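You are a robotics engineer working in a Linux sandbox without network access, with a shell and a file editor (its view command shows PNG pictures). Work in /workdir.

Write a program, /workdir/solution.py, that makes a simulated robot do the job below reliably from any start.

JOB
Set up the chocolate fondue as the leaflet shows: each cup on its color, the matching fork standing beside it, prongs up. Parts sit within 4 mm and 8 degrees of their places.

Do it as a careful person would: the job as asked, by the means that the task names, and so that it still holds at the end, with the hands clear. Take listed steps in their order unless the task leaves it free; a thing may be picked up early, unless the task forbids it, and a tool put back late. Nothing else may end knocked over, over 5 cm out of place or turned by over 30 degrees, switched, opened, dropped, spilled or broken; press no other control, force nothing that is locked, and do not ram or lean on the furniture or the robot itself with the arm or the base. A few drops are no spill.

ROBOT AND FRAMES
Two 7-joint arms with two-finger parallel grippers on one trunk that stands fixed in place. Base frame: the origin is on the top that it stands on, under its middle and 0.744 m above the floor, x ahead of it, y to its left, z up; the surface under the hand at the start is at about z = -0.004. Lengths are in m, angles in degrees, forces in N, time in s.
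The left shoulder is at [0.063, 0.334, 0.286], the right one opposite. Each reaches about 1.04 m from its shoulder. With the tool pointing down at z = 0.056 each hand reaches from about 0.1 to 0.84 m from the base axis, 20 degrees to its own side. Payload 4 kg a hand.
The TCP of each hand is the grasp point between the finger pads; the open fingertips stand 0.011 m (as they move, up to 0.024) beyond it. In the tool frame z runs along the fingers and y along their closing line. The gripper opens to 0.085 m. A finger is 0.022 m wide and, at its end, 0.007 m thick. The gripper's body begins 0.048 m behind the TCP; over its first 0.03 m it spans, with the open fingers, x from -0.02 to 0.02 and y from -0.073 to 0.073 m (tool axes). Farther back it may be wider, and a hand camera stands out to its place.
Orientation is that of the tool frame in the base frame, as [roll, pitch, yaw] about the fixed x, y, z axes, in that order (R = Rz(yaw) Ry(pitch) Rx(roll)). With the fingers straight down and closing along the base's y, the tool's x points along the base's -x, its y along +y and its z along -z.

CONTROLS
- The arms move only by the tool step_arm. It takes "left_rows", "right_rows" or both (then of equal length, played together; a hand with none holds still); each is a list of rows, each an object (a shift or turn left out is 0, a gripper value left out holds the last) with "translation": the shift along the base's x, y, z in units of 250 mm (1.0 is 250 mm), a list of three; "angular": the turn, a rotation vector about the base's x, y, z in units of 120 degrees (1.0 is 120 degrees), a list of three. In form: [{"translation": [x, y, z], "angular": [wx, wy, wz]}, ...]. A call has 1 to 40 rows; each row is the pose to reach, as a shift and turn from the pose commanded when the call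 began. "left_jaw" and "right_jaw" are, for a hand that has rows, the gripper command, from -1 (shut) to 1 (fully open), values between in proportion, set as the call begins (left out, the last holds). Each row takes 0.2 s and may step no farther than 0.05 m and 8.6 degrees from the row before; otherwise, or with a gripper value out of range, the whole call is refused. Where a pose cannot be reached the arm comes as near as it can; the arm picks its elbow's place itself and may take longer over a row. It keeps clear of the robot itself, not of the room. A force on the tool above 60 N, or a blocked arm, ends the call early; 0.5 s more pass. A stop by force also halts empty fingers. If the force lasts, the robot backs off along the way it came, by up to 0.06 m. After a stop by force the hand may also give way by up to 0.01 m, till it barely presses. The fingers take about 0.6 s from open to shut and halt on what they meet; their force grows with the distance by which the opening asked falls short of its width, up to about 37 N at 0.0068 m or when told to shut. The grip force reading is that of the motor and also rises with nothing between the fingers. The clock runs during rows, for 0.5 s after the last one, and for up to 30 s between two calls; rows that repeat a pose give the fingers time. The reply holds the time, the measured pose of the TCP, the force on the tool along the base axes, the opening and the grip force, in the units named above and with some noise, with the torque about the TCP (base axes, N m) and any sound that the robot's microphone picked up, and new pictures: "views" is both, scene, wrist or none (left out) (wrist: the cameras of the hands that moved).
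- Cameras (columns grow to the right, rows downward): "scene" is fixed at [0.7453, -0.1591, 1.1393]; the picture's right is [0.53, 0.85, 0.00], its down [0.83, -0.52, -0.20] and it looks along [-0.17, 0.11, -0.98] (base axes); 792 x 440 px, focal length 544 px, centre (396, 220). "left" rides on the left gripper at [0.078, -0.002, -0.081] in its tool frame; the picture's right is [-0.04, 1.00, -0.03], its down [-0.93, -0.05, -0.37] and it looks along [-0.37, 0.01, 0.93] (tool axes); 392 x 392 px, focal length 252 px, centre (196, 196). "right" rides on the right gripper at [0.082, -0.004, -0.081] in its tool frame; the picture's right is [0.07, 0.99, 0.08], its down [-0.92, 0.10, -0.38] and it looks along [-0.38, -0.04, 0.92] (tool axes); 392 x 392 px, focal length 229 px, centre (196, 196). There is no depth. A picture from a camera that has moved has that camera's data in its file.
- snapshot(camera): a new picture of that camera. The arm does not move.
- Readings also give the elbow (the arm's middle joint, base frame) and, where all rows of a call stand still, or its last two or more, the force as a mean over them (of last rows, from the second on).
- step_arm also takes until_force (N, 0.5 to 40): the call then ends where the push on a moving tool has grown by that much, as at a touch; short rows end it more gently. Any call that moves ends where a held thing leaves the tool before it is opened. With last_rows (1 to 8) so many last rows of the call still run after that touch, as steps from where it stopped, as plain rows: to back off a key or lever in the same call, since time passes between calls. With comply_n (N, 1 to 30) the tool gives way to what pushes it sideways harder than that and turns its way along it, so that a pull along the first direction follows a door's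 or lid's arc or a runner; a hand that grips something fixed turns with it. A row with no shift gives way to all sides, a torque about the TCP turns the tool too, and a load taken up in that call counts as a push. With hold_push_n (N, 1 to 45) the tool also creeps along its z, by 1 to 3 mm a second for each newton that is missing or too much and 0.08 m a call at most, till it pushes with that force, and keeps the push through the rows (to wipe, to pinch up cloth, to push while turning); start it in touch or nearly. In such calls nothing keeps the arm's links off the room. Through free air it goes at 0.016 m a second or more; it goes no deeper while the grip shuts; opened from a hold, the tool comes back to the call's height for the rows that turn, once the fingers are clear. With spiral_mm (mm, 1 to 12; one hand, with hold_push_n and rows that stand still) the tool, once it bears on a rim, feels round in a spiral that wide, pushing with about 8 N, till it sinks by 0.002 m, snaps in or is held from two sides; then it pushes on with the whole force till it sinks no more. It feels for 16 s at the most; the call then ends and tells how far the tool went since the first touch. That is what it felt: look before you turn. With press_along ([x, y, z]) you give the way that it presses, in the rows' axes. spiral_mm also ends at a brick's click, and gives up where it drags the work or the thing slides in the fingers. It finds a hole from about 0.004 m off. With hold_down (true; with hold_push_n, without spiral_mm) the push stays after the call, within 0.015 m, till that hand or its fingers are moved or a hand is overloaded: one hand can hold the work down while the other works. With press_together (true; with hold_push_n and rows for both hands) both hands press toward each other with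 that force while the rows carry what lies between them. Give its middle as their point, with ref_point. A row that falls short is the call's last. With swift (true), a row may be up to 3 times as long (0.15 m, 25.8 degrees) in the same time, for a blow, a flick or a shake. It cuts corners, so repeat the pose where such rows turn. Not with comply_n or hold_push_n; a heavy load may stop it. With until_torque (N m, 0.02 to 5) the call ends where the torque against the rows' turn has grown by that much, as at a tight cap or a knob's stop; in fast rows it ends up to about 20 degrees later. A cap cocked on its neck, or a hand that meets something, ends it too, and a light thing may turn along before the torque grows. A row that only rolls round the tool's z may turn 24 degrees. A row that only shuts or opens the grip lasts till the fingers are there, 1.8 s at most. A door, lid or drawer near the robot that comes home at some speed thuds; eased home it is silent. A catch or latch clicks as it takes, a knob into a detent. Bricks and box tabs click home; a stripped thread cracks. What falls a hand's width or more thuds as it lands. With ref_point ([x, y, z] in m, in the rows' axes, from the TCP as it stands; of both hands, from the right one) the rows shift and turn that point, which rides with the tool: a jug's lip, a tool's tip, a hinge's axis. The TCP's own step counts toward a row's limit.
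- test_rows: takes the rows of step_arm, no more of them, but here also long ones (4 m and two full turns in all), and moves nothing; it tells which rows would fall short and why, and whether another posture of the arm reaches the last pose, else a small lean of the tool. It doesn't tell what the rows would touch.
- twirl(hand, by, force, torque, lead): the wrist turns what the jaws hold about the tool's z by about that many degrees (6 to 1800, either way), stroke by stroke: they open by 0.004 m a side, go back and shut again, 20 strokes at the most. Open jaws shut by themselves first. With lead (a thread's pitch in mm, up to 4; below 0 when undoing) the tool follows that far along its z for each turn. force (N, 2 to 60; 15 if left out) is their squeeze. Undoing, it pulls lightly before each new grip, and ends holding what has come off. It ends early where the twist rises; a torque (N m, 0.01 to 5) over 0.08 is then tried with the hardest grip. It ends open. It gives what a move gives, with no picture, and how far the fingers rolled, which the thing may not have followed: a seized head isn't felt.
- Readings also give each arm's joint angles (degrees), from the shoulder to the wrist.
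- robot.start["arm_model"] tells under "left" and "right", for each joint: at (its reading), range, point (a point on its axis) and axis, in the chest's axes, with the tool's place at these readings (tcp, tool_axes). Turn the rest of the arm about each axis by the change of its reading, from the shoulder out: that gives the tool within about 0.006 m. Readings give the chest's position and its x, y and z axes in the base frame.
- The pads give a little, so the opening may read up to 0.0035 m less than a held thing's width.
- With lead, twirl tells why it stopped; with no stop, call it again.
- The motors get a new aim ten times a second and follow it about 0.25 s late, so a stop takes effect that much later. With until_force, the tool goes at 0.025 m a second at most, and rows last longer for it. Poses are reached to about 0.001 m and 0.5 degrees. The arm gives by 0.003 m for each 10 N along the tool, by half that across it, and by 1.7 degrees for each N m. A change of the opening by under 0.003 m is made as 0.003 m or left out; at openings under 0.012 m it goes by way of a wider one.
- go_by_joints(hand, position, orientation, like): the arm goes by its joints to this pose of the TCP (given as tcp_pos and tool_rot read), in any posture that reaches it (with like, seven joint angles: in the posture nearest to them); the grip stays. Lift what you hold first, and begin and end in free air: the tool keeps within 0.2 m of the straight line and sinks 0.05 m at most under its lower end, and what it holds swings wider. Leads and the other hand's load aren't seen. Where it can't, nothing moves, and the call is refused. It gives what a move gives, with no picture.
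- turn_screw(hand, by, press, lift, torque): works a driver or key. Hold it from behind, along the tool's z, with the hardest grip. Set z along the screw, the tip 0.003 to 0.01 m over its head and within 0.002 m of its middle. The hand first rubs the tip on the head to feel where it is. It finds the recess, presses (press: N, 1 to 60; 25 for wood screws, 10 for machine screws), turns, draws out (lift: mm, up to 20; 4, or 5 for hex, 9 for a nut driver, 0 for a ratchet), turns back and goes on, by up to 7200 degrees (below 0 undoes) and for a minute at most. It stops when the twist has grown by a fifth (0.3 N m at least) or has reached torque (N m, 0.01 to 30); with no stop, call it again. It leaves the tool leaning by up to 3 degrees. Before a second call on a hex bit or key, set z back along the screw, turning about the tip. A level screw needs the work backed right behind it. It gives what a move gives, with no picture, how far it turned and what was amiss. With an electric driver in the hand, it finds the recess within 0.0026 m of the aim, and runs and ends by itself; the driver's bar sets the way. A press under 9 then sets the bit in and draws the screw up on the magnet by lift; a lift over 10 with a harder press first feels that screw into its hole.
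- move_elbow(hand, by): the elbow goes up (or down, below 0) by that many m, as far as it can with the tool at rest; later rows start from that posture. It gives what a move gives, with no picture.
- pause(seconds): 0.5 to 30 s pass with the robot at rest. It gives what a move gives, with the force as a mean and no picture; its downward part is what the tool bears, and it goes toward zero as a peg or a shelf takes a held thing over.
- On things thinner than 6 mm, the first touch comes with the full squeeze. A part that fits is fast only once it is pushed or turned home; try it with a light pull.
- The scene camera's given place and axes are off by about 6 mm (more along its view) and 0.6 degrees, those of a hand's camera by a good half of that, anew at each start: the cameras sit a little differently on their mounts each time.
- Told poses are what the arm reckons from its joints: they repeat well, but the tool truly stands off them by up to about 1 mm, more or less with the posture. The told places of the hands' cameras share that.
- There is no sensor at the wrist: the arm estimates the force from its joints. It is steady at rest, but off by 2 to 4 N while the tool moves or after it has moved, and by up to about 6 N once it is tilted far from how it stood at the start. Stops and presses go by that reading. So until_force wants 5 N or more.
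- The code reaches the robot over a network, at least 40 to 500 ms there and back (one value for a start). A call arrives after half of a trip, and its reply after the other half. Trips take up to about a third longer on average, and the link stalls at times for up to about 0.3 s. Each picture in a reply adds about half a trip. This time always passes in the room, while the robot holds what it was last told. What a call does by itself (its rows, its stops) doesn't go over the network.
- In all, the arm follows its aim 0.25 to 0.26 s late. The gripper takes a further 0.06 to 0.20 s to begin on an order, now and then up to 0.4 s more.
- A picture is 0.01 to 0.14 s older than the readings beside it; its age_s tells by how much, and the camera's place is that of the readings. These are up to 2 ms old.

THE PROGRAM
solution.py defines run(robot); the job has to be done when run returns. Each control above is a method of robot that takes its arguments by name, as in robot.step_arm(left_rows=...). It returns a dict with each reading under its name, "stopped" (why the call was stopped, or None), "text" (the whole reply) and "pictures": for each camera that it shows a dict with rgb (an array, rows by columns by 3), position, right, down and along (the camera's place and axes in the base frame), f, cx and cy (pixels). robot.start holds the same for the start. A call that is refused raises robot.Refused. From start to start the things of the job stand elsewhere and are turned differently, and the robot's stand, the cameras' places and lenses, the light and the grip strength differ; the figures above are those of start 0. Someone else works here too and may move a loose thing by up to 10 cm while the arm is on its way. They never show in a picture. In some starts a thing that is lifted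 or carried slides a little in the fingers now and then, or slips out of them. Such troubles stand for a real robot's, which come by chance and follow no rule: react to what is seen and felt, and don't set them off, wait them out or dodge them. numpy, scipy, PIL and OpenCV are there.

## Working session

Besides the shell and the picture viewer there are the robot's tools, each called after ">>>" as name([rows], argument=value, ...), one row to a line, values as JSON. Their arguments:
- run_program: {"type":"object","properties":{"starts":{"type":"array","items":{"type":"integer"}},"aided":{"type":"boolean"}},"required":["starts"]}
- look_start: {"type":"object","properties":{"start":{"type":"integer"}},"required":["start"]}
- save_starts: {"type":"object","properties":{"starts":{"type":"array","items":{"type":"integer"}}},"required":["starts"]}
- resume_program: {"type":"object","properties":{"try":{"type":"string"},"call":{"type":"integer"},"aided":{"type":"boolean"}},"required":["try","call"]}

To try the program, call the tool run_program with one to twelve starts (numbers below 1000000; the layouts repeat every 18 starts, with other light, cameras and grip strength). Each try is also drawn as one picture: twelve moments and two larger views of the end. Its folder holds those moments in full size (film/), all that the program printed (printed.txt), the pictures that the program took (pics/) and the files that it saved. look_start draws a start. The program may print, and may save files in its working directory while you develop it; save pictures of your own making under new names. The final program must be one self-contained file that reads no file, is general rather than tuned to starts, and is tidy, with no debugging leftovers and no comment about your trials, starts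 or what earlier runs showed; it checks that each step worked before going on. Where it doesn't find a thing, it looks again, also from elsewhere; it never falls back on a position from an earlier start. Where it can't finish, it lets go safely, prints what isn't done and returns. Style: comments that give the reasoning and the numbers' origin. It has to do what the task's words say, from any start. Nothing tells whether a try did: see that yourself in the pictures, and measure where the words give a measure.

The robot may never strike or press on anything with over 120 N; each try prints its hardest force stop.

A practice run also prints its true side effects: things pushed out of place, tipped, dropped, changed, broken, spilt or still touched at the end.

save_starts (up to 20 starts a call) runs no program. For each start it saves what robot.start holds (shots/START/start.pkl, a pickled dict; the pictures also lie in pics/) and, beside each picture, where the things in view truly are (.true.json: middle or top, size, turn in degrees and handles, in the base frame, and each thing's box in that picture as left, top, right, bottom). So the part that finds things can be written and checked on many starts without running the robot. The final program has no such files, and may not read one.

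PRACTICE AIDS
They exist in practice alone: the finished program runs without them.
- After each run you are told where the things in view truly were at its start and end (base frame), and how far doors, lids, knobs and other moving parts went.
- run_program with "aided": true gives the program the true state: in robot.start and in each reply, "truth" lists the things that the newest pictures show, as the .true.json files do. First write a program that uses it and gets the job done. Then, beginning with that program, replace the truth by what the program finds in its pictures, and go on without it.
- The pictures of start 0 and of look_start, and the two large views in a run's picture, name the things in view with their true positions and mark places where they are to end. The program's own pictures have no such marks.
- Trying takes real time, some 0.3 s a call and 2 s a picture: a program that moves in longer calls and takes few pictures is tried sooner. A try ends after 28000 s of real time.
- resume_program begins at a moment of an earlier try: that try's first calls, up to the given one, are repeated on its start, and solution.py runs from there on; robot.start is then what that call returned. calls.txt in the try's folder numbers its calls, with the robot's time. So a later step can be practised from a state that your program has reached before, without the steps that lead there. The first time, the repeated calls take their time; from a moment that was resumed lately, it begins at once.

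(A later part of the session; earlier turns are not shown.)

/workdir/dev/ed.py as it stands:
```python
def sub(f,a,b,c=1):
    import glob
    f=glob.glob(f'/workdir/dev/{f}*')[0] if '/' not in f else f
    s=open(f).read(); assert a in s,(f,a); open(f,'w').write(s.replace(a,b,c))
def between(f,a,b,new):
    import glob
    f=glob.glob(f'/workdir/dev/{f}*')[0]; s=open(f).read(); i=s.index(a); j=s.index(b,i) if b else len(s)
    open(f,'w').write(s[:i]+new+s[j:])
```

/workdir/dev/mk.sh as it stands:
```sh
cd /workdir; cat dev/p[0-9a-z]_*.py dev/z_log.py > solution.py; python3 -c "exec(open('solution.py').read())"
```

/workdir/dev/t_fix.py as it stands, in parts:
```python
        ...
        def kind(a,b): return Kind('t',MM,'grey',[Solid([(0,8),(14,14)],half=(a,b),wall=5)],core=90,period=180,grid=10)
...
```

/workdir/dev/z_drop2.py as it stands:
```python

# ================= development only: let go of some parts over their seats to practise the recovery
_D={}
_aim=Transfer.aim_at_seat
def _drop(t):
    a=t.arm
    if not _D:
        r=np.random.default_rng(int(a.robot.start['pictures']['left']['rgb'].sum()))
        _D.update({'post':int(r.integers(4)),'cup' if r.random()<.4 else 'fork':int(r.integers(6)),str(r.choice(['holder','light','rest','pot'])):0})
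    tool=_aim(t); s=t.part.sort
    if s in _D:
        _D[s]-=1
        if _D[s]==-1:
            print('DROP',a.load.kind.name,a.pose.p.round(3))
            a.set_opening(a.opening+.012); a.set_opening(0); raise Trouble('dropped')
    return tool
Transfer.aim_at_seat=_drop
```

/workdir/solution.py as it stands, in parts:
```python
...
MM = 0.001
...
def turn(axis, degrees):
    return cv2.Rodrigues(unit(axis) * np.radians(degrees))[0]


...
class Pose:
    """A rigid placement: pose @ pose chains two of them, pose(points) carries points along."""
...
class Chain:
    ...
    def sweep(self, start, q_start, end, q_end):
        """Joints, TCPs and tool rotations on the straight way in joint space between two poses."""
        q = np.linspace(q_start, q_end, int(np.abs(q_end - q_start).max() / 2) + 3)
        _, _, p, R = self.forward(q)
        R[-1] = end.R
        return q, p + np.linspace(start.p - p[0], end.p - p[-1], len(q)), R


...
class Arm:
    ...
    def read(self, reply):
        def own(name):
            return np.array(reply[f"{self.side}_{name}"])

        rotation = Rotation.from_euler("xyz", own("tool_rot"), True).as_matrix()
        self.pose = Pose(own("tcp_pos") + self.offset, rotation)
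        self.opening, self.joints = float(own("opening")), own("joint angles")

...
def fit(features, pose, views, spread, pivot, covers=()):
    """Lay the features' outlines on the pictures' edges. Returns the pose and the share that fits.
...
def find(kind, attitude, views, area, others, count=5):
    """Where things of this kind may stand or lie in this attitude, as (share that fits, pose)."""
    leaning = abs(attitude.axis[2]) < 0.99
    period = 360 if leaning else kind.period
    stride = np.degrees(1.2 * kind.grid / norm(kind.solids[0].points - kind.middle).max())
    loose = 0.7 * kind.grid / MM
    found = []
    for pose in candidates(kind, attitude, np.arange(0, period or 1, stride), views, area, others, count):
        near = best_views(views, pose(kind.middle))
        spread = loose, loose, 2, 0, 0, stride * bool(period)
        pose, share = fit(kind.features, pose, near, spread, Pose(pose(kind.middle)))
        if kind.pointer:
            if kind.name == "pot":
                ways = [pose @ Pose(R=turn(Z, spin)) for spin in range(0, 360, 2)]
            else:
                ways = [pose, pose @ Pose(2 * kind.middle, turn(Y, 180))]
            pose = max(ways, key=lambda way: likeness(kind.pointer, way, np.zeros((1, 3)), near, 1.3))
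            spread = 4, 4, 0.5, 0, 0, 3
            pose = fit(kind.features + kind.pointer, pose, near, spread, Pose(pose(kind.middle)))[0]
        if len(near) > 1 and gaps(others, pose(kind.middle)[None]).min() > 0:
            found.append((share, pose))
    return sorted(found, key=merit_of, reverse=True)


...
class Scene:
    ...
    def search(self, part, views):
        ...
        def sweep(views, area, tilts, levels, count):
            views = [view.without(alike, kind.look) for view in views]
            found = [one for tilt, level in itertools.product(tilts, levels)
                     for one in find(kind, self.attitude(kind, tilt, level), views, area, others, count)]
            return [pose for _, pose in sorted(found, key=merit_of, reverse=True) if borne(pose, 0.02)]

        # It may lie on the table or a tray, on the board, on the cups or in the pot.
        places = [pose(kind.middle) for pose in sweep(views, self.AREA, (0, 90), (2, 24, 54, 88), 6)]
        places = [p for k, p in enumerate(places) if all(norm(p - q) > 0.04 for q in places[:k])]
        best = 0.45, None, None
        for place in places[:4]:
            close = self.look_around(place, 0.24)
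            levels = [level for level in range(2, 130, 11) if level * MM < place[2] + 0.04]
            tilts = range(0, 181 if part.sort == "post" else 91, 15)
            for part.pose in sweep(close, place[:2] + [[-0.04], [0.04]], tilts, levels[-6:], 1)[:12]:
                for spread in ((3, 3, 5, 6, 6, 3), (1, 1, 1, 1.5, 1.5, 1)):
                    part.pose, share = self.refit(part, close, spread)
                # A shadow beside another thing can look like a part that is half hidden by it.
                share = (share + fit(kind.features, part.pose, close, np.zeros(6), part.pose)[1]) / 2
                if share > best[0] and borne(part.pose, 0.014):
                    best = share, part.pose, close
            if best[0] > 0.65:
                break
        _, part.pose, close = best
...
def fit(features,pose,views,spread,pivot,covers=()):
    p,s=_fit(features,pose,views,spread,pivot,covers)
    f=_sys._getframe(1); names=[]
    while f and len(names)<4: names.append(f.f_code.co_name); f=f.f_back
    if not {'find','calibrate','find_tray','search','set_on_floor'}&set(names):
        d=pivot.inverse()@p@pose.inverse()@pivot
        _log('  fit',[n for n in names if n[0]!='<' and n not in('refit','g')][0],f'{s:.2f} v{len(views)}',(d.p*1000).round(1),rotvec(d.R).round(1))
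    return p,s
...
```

View /tmp/m.png

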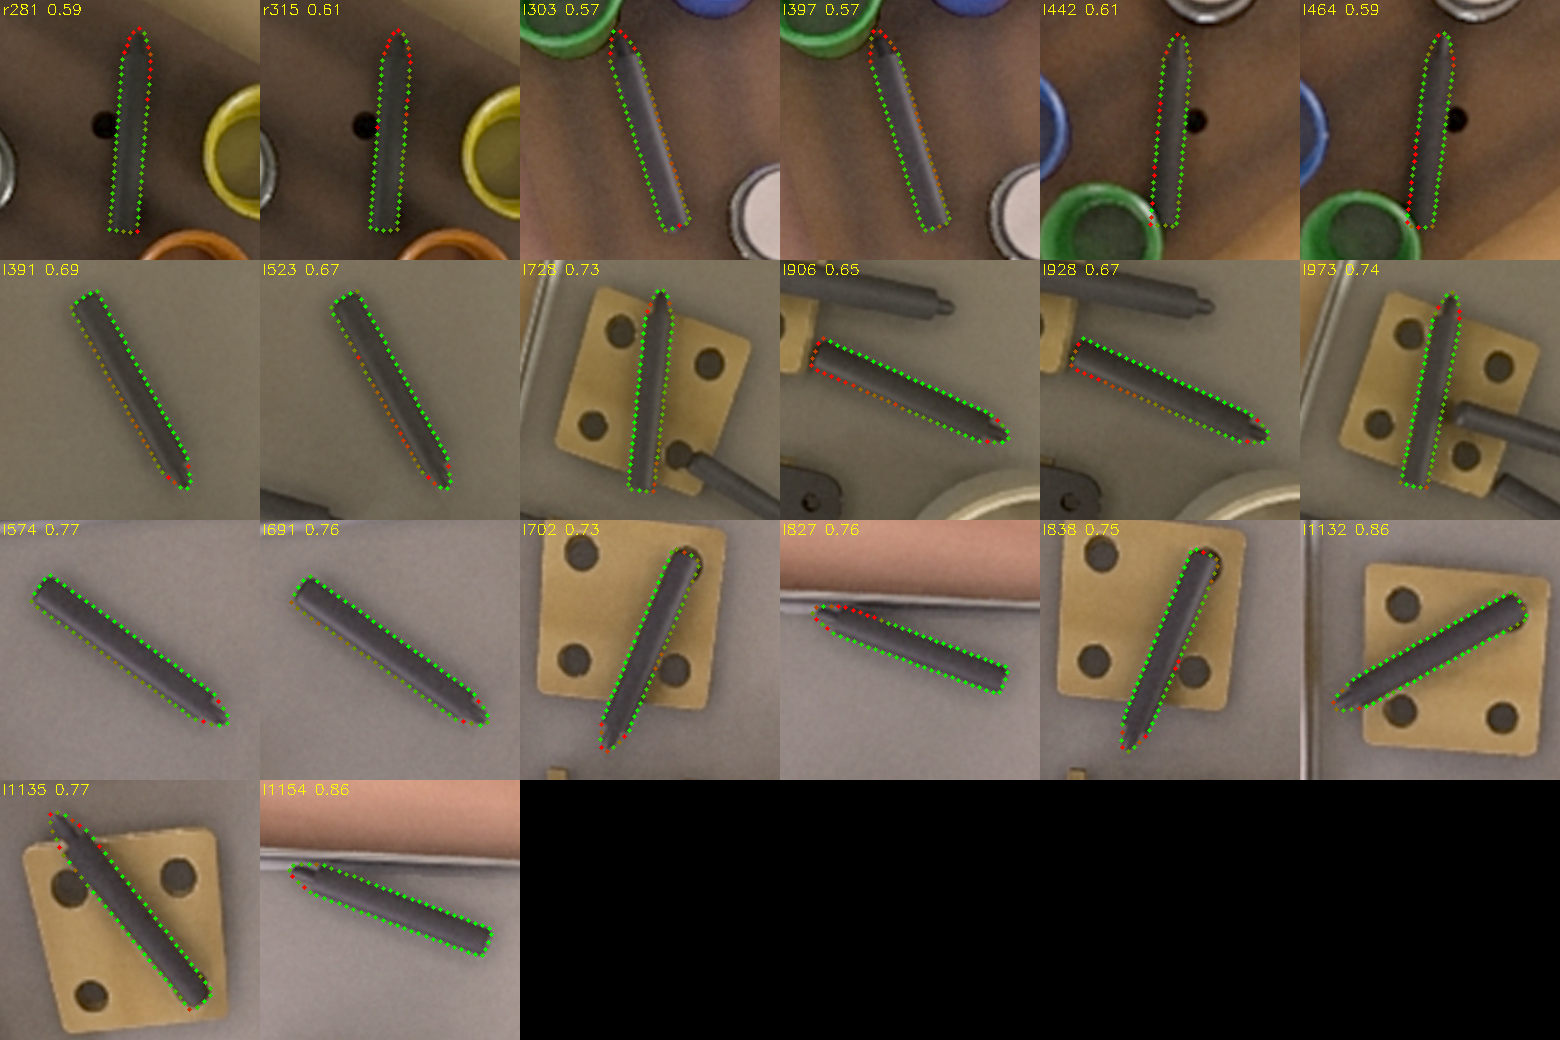

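```bash
cd /workdir && cat > /tmp/e5.py <<'EOF'
exec(open('dev/ed.py').read())
sub('p6','''    loose = 0.7 * kind.grid / MM
''','''    loose, end_for_end = 0.7 * kind.grid / MM, Pose(2 * kind.middle, turn(Y, 180))
''')
sub('p6','''        spread = loose, loose, 2, 0, 0, stride * bool(period)
        pose, share = fit(kind.features, pose, near, spread, Pose(pose(kind.middle)))
''','''        spread, pivot = (loose, loose, 2, 0, 0, stride * bool(period)), Pose(pose(kind.middle))
        # The sweep is too coarse to tell at which end a post has its pin.
        ways = [pose] + [pose @ end_for_end] * bool(leaning and kind.name == "post")
        share, pose = max((fit(kind.features, way, near, spread, pivot)[::-1] for way in ways), key=merit_of)
''')
sub('p6','''[pose, pose @ Pose(2 * kind.middle, turn(Y, 180))]''','''[pose, pose @ end_for_end]''')
sub('p9','''            tilts = range(0, 181 if part.sort == "post" else 91, 15)
            for part.pose in sweep(close, place[:2] + [[-0.04], [0.04]], tilts, levels[-6:], 1)[:12]:
''','''            area = place[:2] + [[-0.04], [0.04]]
            for part.pose in sweep(close, area, range(0, 91, 15), levels[-6:], 1)[:12]:
''')
EOF
python3 /tmp/e5.py; sh dev/mk.sh; export OMP_NUM_THREADS=1
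(python3 dev/t_scene.py 016_45 016_47 021_62 024_84 > /tmp/a.txt 2>&1 & python3 dev/t_scene.py 024_77 024_81 024_86 024_87 > /tmp/b.txt 2>&1; wait); cat /tmp/a.txt /tmp/b.txt; cat dev/t_grip.py; cat dev/z_drop2.py >> solution.py
```

```text
016_45 69s 2 1 1 [] blob 0.58/0.34 holh 0.66/0.48 teal 0.84/0.66 posp 0.74/0.72/0.17/0.17/0.17/0.17 posp B 0.06/0.89/0.84/0.83
016_47 68s 2 1 1 [] blob 0.59/0.37 holh 0.69/0.39 teal 0.74/0.64 posp 0.80/0.76/0.32/0.20/0.18/0.18 posp B 0.13/0.15/0.82/0.78
021_62 69s 2 1 1 [] blob 0.72/0.48 bluf 0.49/0.38 holh 0.67/0.41 teal 0.83/0.58 posp 0.75/0.56/0.35/0.17/0.17/0.15 posp B 0.73/0.14/0.69/0.73
024_84 90s 2 1 1 [] blob 0.59/0.29 holh 0.73/0.50 teal 0.81/0.62 posp 0.67/0.47/0.23/0.19/0.19/0.19 posp B 0.81/0.08/0.85/0.85
024_77 74s 2 1 1 [] blob 0.67/0.33 holh 0.69/0.46 teal 0.83/0.59 posp 0.27/0.17/0.16/0.16/0.15/0.12 posp B 0.80/0.85/0.72/0.81
024_81 68s 2 1 1 [] blob 0.60/0.43 holh 0.74/0.43 teal 0.80/0.71 posp 0.69/0.32/0.28/0.28/0.28/0.24 posp B 0.11/0.86/0.75/0.77
024_86 70s 2 1 1 [] blob 0.63/0.40 holh 0.63/0.51 teal 0.85/0.68 posp 0.80/0.42/0.28/0.26/0.25/0.17 posp B 0.80/0.75/0.87/0.09
024_87 71s 2 1 1 [] blob 0.68/0.30 holh 0.69/0.40 teal 0.82/0.63 posp 0.76/0.74/0.68/0.40/0.31/0.18 posp B 0.05/0.13/0.05/0.80
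exec(open('dev/st.py').read())
import re
for run in sys.argv[1:]:
    cur=None; rows=[]
    for l in open('runs/'+run.replace('_','_start')+'/log.txt'):
        w=l.split()
        if 'TAKE' in l or 'ALIGN' in l: cur=dict(g=[],f=[],sd=0); rows.append(cur)
        if cur is None: continue
        if 'SET_DOWN' in l: cur['sd']=1
        if 'fit check_grip' in l and not cur['sd']: cur['g'].append(int(w[0]))
        if 'feel left' in l and cur['g'] and not cur['sd']: cur['f'].append(int(w[0]))
    for r in rows:
        if not(r['g'] and r['f']) or r['g'][0]>620: continue
        n=r['g'][0]; sc,arm,_=state(run,n); v=sc.rec.view(n); kind=arm.load.kind; tool=arm.pose; held=tool@arm.load.pose
        part=next(p for p in sc.parts if p.pose is None and p.kind is kind)
        # where the part must have been in the hand, from the pose at which it went in
        arm.read(sc.rec.R[r['f'][-1]][2]); e=(sc.board.pose@part.seat).p-(arm.pose@arm.load.pose).p; e=e@pad_axes(arm.pose)
        pivot=Pose(tool.p,pad_axes(tool))
        firm=(1,2,1,2.5,1,2) if kind.name=='pot' else (.4,.2,.4,.1,.3,.1)
        R=[fit(kind.features+kind.pointer,held,[v],s,pivot) for s in (firm,np.maximum(firm,(0,0,5,0,0,0)),np.maximum(firm,(0,0,5,0,4,0)))]
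        f=lambda p:((p.p-held.p)@pivot.R*1000)[::2].round(1)
        if max(R[1][1],R[2][1])>R[0][1]+.1 or abs(e[2])>.002 or len(r['f'])>2:
            print(run,n,kind.name,f'{R[0][1]:.2f}',f(R[0][0]),f'| {R[1][1]:.2f}',f(R[1][0]),f'| {R[2][1]:.2f}',f(R[2][0]),'TRUE',(e[::2]*1000).round(1),len(r['f']),flush=True)
```

>>> run_program(starts=[77,81,84,86,87,88], aided=true)

```text
start 77: the program ran to its end; ended at 1541 s after 777 calls; force stops 1, the hardest at 60 N; side effects: none; picture: runs/025_start77/film.png
truly, at the start (base frame, m): fondue board middle [0.462, -0.02, 0.004], turned 87.0 degrees; candle holder middle [0.545, 0.243, 0.005], turned 90.0 degrees; tea light middle [0.565, 0.305, 0.004], turned 95.0 degrees; stand post middle [0.593, 0.363, 0.038], turned 108.0 degrees; stand post middle [0.552, 0.371, 0.038], turned -112.0 degrees; stand post middle [0.601, 0.404, 0.038], turned 28.0 degrees; stand post middle [0.559, 0.412, 0.038], turned -143.0 degrees; pot rest middle [0.448, 0.408, 0.008], turned -101.0 degrees; fondue pot middle [0.425, 0.272, 0.027], turned -97.0 degrees; red dipping cup middle [0.657, 0.317, 0.015], turned 91.0 degrees; red fondue fork middle [0.456, -0.37, 0.003], turned -96.0 degrees; orange dipping cup middle [0.619, -0.355, 0.015], turned -50.0 degrees; orange fondue fork middle [0.467, -0.258, 0.003], turned 92.0 degrees; yellow dipping cup middle [0.675, 0.376, 0.015], turned 18.0 degrees; yellow fondue fork middle [0.448, -0.443, 0.003], turned -96.0 degrees; green dipping cup middle [0.616, -0.443, 0.015], turned 9.0 degrees
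truly, at the end (base frame, m): fondue board middle [0.463, -0.02, 0.004], turned 87.0 degrees; candle holder middle [0.463, -0.02, 0.019], turned 27.0 degrees; stand post middle [0.42, 0.028, 0.042], turned 10.0 degrees; stand post middle [0.511, 0.023, 0.042], turned -9.0 degrees; pot rest middle [0.463, -0.019, 0.078], turned 177.0 degrees; fondue pot middle [0.488, -0.022, 0.105], turned 87.0 degrees; red dipping cup middle [0.392, -0.127, 0.029], turned -3.0 degrees; red fondue fork middle [0.456, -0.37, 0.003], turned -96.0 degrees; orange dipping cup middle [0.457, -0.131, 0.029], turned 7.0 degrees; orange fondue fork middle [0.467, -0.258, 0.003], turned 92.0 degrees; yellow dipping cup middle [0.521, -0.134, 0.029], turned -1.0 degrees; yellow fondue fork middle [0.448, -0.443, 0.003], turned -96.0 degrees; green dipping cup middle [0.406, 0.095, 0.029], turned 81.0 degrees; green fondue fork middle [0.46, -0.334, 0.003], turned -96.0 degrees; blue dipping cup middle [0.469, 0.091, 0.029], turned -130.0 degrees; blue fondue fork middle [0.471, 0.13, 0.093], turned 132.0 degrees
241 DROP post [ 0.506 -0.069  0.139]
245 post: dropped
377 DROP pot [ 0.414 -0.005  0.195]
381 pot: dropped
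502 DROP blue fork [0.45  0.141 0.143]
506 blue fork: dropped
583 blue fork: the fingers did not close on it
643 blue fork: it is no longer where it was
698 blue fork: it is not to be found
764 blue fork: the fingers did not close on it
768 blue fork: there is no clear way
772 blue fork: there is no clear way
777 Not done: blue fork, orange fork, purple fork, green fork, yellow fork, red fork
calls 777 clock 1540.8 cpu 375

start 81: the program ran to its end; ended at 1051 s after 564 calls; force stops 0; side effects: none; picture: runs/025_start81/film.png
truly, at the start (base frame, m): fondue board middle [0.527, 0.052, 0.005], turned -7.0 degrees; candle holder middle [0.538, 0.351, 0.006], turned -87.0 degrees; tea light middle [0.528, 0.411, 0.005], turned -110.0 degrees; stand post middle [0.529, 0.464, 0.039], turned 178.0 degrees; stand post middle [0.467, 0.444, 0.039], turned -173.0 degrees; stand post middle [0.52, 0.505, 0.039], turned 163.0 degrees; stand post middle [0.479, 0.495, 0.039], turned -123.0 degrees; pot rest middle [0.369, 0.443, 0.009], turned -75.0 degrees; fondue pot middle [0.421, 0.329, 0.028], turned -83.0 degrees; red dipping cup middle [0.601, 0.431, 0.016], turned 42.0 degrees; red fondue fork middle [0.501, -0.301, 0.004], turned -86.0 degrees; orange dipping cup middle [0.665, -0.27, 0.016], turned -76.0 degrees; orange fondue fork middle [0.499, -0.182, 0.004], turned -90.0 degrees; yellow dipping cup middle [0.596, 0.521, 0.016], turned -179.0 degrees; yellow fondue fork middle [0.506, -0.376, 0.004], turned -86.0 degrees; green dipping cup middle [0.686, -0.335, 0.016], turned -118.0 degrees
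truly, at the end (base frame, m): fondue board middle [0.527, 0.052, 0.005], turned -7.0 degrees; candle holder middle [0.527, 0.052, 0.02], turned -168.0 degrees; tea light middle [0.528, 0.052, 0.028], turned 122.0 degrees; stand post middle [0.567, 0.001, 0.043], turned 134.0 degrees; stand post middle [0.579, 0.092, 0.043], turned 117.0 degrees; pot rest middle [0.528, 0.052, 0.079], turned 173.0 degrees; fondue pot middle [0.523, 0.028, 0.106], turned -9.0 degrees; red dipping cup middle [0.426, 0.13, 0.029], turned 51.0 degrees; red fondue fork middle [0.501, -0.301, 0.004], turned -86.0 degrees; orange dipping cup middle [0.417, 0.066, 0.029], turned 52.0 degrees; orange fondue fork middle [0.369, 0.073, 0.094], turned -22.0 degrees; yellow dipping cup middle [0.409, 0.003, 0.029], turned 99.0 degrees; yellow fondue fork middle [0.506, -0.376, 0.004], turned -86.0 degrees; green dipping cup middle [0.645, 0.101, 0.029], turned -67.0 degrees; green fondue fork middle [0.694, 0.095, 0.094], turned -5.0 degrees; blue dipping cup middle [0.638, 0.038, 0.029], turned 159.0 degrees
259 DROP post [0.577 0.092 0.139]
263 post: dropped
371 DROP rest [0.52  0.006 0.156]
375 rest: dropped
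532 DROP green fork [0.697 0.116 0.134]
536 green fork: dropped
540 green fork: there is no clear way
544 green fork: there is no clear way
548 green fork: there is no clear way
552 green fork: there is no clear way
556 green fork: there is no clear way
560 green fork: there is no clear way
564 Not done: green fork, purple fork, red fork, yellow fork, blue fork's prongs, orange fork's prongs
calls 564 clock 1051.2 cpu 193

start 84: the program ran to its end; ended at 1395 s after 766 calls; force stops 0; side effects: none; picture: runs/025_start84/film.png
truly, at the start (base frame, m): fondue board middle [0.506, 0.016, 0.009], turned 97.0 degrees; candle holder middle [0.632, 0.199, 0.005], turned 154.0 degrees; tea light middle [0.516, 0.339, 0.009], turned -156.0 degrees; stand post middle [0.526, 0.389, 0.041], turned 74.0 degrees; stand post middle [0.487, 0.381, 0.041], turned 126.0 degrees; stand post middle [0.518, 0.428, 0.041], turned 74.0 degrees; stand post middle [0.465, 0.443, 0.041], turned 100.0 degrees; pot rest middle [0.397, 0.38, 0.012], turned -78.0 degrees; fondue pot middle [0.415, 0.257, 0.031], turned 127.0 degrees; red dipping cup middle [0.613, 0.359, 0.018], turned -132.0 degrees; red fondue fork middle [0.548, -0.341, 0.007], turned -79.0 degrees; orange dipping cup middle [0.69, -0.291, 0.019], turned 162.0 degrees; orange fondue fork middle [0.512, -0.214, 0.007], turned 95.0 degrees; yellow dipping cup middle [0.592, 0.432, 0.018], turned 10.0 degrees; yellow fondue fork middle [0.563, -0.422, 0.007], turned -79.0 degrees; green dipping cup middle [0.735, -0.374, 0.019], turned -106.0 degrees
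truly, at the end (base frame, m): fondue board middle [0.506, 0.016, 0.009], turned 97.0 degrees; stand post middle [0.556, -0.023, 0.045], turned 78.0 degrees; stand post middle [0.545, 0.065, 0.045], turned 47.0 degrees; pot rest middle [0.507, 0.016, 0.08], turned -83.0 degrees; fondue pot middle [0.531, 0.017, 0.106], turned 94.0 degrees; red dipping cup middle [0.459, -0.099, 0.032], turned -135.0 degrees; red fondue fork middle [0.465, -0.146, 0.094], turned 97.0 degrees; orange dipping cup middle [0.519, -0.09, 0.032], turned -177.0 degrees; orange fondue fork middle [0.526, -0.138, 0.094], turned -83.0 degrees; yellow dipping cup middle [0.581, -0.083, 0.032], turned -13.0 degrees; yellow fondue fork middle [0.586, -0.13, 0.094], turned 97.0 degrees; green dipping cup middle [0.432, 0.115, 0.032], turned -55.0 degrees; green fondue fork middle [0.427, 0.162, 0.094], turned 97.0 degrees; blue dipping cup middle [0.493, 0.122, 0.032], turned -122.0 degrees; blue fondue fork middle [0.487, 0.169, 0.094], turned 97.0 degrees; purple dipping cup middle [0.554, 0.13, 0.032], turned 24.0 degrees
84 DROP red cup [ 0.459 -0.099  0.115]
88 red cup: dropped
251 DROP holder [0.507 0.016 0.104]
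255 holder: dropped
401 DROP post [0.457 0.054 0.141]
405 post: dropped
766 The fondue is set up.
calls 766 clock 1394.7 cpu 295

start 86: the program ran to its end; ended at 1580 s after 857 calls; force stops 0; side effects: none; picture: runs/025_start86/film.png
truly, at the start (base frame, m): fondue board middle [0.478, 0.121, 0.007], turned 96.0 degrees; candle holder middle [0.512, 0.41, 0.008], turned -141.0 degrees; tea light middle [0.5, 0.466, 0.007], turned 68.0 degrees; stand post middle [0.47, 0.527, 0.04], turned -119.0 degrees; stand post middle [0.432, 0.515, 0.04], turned -74.0 degrees; stand post middle [0.445, 0.591, 0.04], turned -136.0 degrees; stand post middle [0.42, 0.553, 0.04], turned -136.0 degrees; pot rest middle [0.323, 0.488, 0.011], turned -72.0 degrees; fondue pot middle [0.374, 0.381, 0.029], turned -88.0 degrees; red dipping cup middle [0.55, 0.508, 0.017], turned 178.0 degrees; red fondue fork middle [0.506, -0.226, 0.005], turned -81.0 degrees; orange dipping cup middle [0.654, -0.183, 0.017], turned 142.0 degrees; orange fondue fork middle [0.477, -0.11, 0.005], turned 87.0 degrees; yellow dipping cup middle [0.529, 0.581, 0.017], turned 36.0 degrees; yellow fondue fork middle [0.519, -0.304, 0.005], turned -81.0 degrees; green dipping cup middle [0.663, -0.265, 0.017], turned 127.0 degrees
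truly, at the end (base frame, m): fondue board middle [0.478, 0.121, 0.007], turned 96.0 degrees; stand post middle [0.526, 0.082, 0.044], turned 138.0 degrees; stand post middle [0.517, 0.17, 0.044], turned 176.0 degrees; pot rest middle [0.478, 0.121, 0.078], turned -174.0 degrees; fondue pot middle [0.502, 0.123, 0.104], turned 96.0 degrees; red dipping cup middle [0.429, 0.009, 0.03], turned 65.0 degrees; red fondue fork middle [0.435, -0.038, 0.092], turned -84.0 degrees; orange dipping cup middle [0.489, 0.016, 0.03], turned 118.0 degrees; orange fondue fork middle [0.495, -0.032, 0.092], turned -84.0 degrees; yellow dipping cup middle [0.55, 0.022, 0.03], turned -9.0 degrees; yellow fondue fork middle [0.555, -0.025, 0.092], turned -84.0 degrees; green dipping cup middle [0.405, 0.221, 0.03], turned 160.0 degrees; green fondue fork middle [0.401, 0.267, 0.092], turned -84.0 degrees; blue dipping cup middle [0.466, 0.227, 0.03], turned 96.0 degrees; blue fondue fork middle [0.461, 0.274, 0.092], turned -84.0 degrees; purple dipping cup middle [0.527, 0.234, 0.03], turned 55.0 degrees
220 DROP post [0.439 0.072 0.14 ]
224 post: dropped
359 DROP rest [0.482 0.077 0.156]
363 rest: dropped
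465 pot: it does not sit right
619 DROP purple fork [0.53  0.3   0.131]
623 purple fork: dropped
857 The fondue is set up.
calls 857 clock 1579.7 cpu 494

start 87: the program ran to its end; ended at 1541 s after 832 calls; force stops 0; side effects: none; picture: runs/025_start87/film.png
truly, at the start (base frame, m): fondue board middle [0.478, 0.026, 0.009], turned 89.0 degrees; candle holder middle [0.572, 0.295, 0.01], turned -163.0 degrees; tea light middle [0.554, 0.371, 0.009], turned -135.0 degrees; stand post middle [0.597, 0.428, 0.043], turned -115.0 degrees; stand post middle [0.536, 0.404, 0.043], turned 114.0 degrees; stand post middle [0.568, 0.479, 0.043], turned -62.0 degrees; stand post middle [0.518, 0.493, 0.043], turned -55.0 degrees; pot rest middle [0.423, 0.432, 0.013], turned -82.0 degrees; fondue pot middle [0.451, 0.31, 0.032], turned -110.0 degrees; red dipping cup middle [0.645, 0.408, 0.019], turned -77.0 degrees; red fondue fork middle [0.453, -0.321, 0.007], turned -93.0 degrees; orange dipping cup middle [0.591, -0.32, 0.019], turned 0.0 degrees; orange fondue fork middle [0.461, -0.21, 0.007], turned 85.0 degrees; yellow dipping cup middle [0.646, 0.488, 0.019], turned -155.0 degrees; yellow fondue fork middle [0.449, -0.394, 0.007], turned -93.0 degrees; green dipping cup middle [0.629, -0.39, 0.019], turned -142.0 degrees
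truly, at the end (base frame, m): fondue board middle [0.478, 0.026, 0.009], turned 89.0 degrees; stand post middle [0.525, 0.071, 0.047], turned -102.0 degrees; pot rest middle [0.479, 0.026, 0.083], turned 179.0 degrees; fondue pot middle [0.503, 0.026, 0.11], turned 90.0 degrees; red dipping cup middle [0.412, -0.083, 0.033], turned -80.0 degrees; red fondue fork middle [0.411, -0.132, 0.098], turned -91.0 degrees; orange dipping cup middle [0.475, -0.085, 0.033], turned 27.0 degrees; orange fondue fork middle [0.475, -0.135, 0.098], turned -91.0 degrees; yellow dipping cup middle [0.54, -0.086, 0.033], turned 174.0 degrees; yellow fondue fork middle [0.539, -0.135, 0.098], turned -91.0 degrees; green dipping cup middle [0.417, 0.138, 0.033], turned -81.0 degrees; green fondue fork middle [0.419, 0.189, 0.098], turned -91.0 degrees; blue dipping cup middle [0.481, 0.137, 0.033], turned 120.0 degrees; blue fondue fork middle [0.483, 0.186, 0.098], turned 89.0 degrees; purple dipping cup middle [0.544, 0.136, 0.033], turned -48.0 degrees; purple fondue fork middle [0.547, 0.184, 0.098], turned 89.0 degrees
131 green cup: the fingers met something
299 DROP post [ 0.524 -0.021  0.143]
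303 post: dropped
417 DROP rest [ 0.477 -0.02   0.16 ]
421 rest: dropped
648 DROP yellow fork [ 0.55  -0.155  0.134]
652 yellow fork: dropped
832 The fondue is set up.
calls 832 clock 1541.3 cpu 260

start 88: the program ran to its end; ended at 1643 s after 834 calls; force stops 0; side effects: none; picture: runs/025_start88/film.png
truly, at the start (base frame, m): fondue board middle [0.503, 0.059, 0.006], turned 84.0 degrees; candle holder middle [0.577, 0.328, 0.006], turned -65.0 degrees; tea light middle [0.596, 0.388, 0.006], turned 126.0 degrees; stand post middle [0.608, 0.423, 0.038], turned 6.0 degrees; stand post middle [0.568, 0.428, 0.038], turned 153.0 degrees; stand post middle [0.613, 0.463, 0.038], turned 21.0 degrees; stand post middle [0.549, 0.478, 0.038], turned 116.0 degrees; pot rest middle [0.466, 0.458, 0.01], turned 81.0 degrees; fondue pot middle [0.471, 0.335, 0.028], turned -134.0 degrees; red dipping cup middle [0.653, 0.376, 0.016], turned 59.0 degrees; red fondue fork middle [0.443, -0.319, 0.004], turned -95.0 degrees; orange dipping cup middle [0.622, -0.318, 0.016], turned -70.0 degrees; orange fondue fork middle [0.454, -0.202, 0.004], turned 84.0 degrees; yellow dipping cup middle [0.67, 0.455, 0.016], turned 99.0 degrees; yellow fondue fork middle [0.436, -0.4, 0.004], turned -95.0 degrees; green dipping cup middle [0.602, -0.384, 0.016], turned -161.0 degrees
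truly, at the end (base frame, m): fondue board middle [0.503, 0.059, 0.006], turned 84.0 degrees; stand post middle [0.552, 0.099, 0.042], turned -8.0 degrees; stand post middle [0.464, 0.108, 0.042], turned 65.0 degrees; pot rest middle [0.504, 0.06, 0.077], turned -6.0 degrees; fondue pot middle [0.528, 0.057, 0.103], turned 85.0 degrees; red dipping cup middle [0.431, -0.04, 0.029], turned 55.0 degrees; red fondue fork middle [0.426, -0.089, 0.091], turned -96.0 degrees; orange dipping cup middle [0.492, -0.047, 0.029], turned -101.0 degrees; orange fondue fork middle [0.488, -0.095, 0.091], turned -96.0 degrees; yellow dipping cup middle [0.553, -0.054, 0.029], turned 63.0 degrees; yellow fondue fork middle [0.549, -0.102, 0.091], turned -96.0 degrees; green dipping cup middle [0.454, 0.173, 0.029], turned -153.0 degrees; green fondue fork middle [0.459, 0.22, 0.091], turned -96.0 degrees; blue dipping cup middle [0.515, 0.166, 0.029], turned 85.0 degrees; blue fondue fork middle [0.521, 0.214, 0.091], turned 84.0 degrees; purple dipping cup middle [0.576, 0.159, 0.029], turned -69.0 degrees
102 DROP orange cup [ 0.493 -0.047  0.112]
106 orange cup: dropped
198 green cup: the fingers did not close on it
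333 DROP tea light [0.505 0.06  0.112]
337 tea light: dropped
425 DROP post [0.456 0.021 0.138]
429 post: dropped
834 The fondue is set up.
calls 834 clock 1642.8 cpu 283
```

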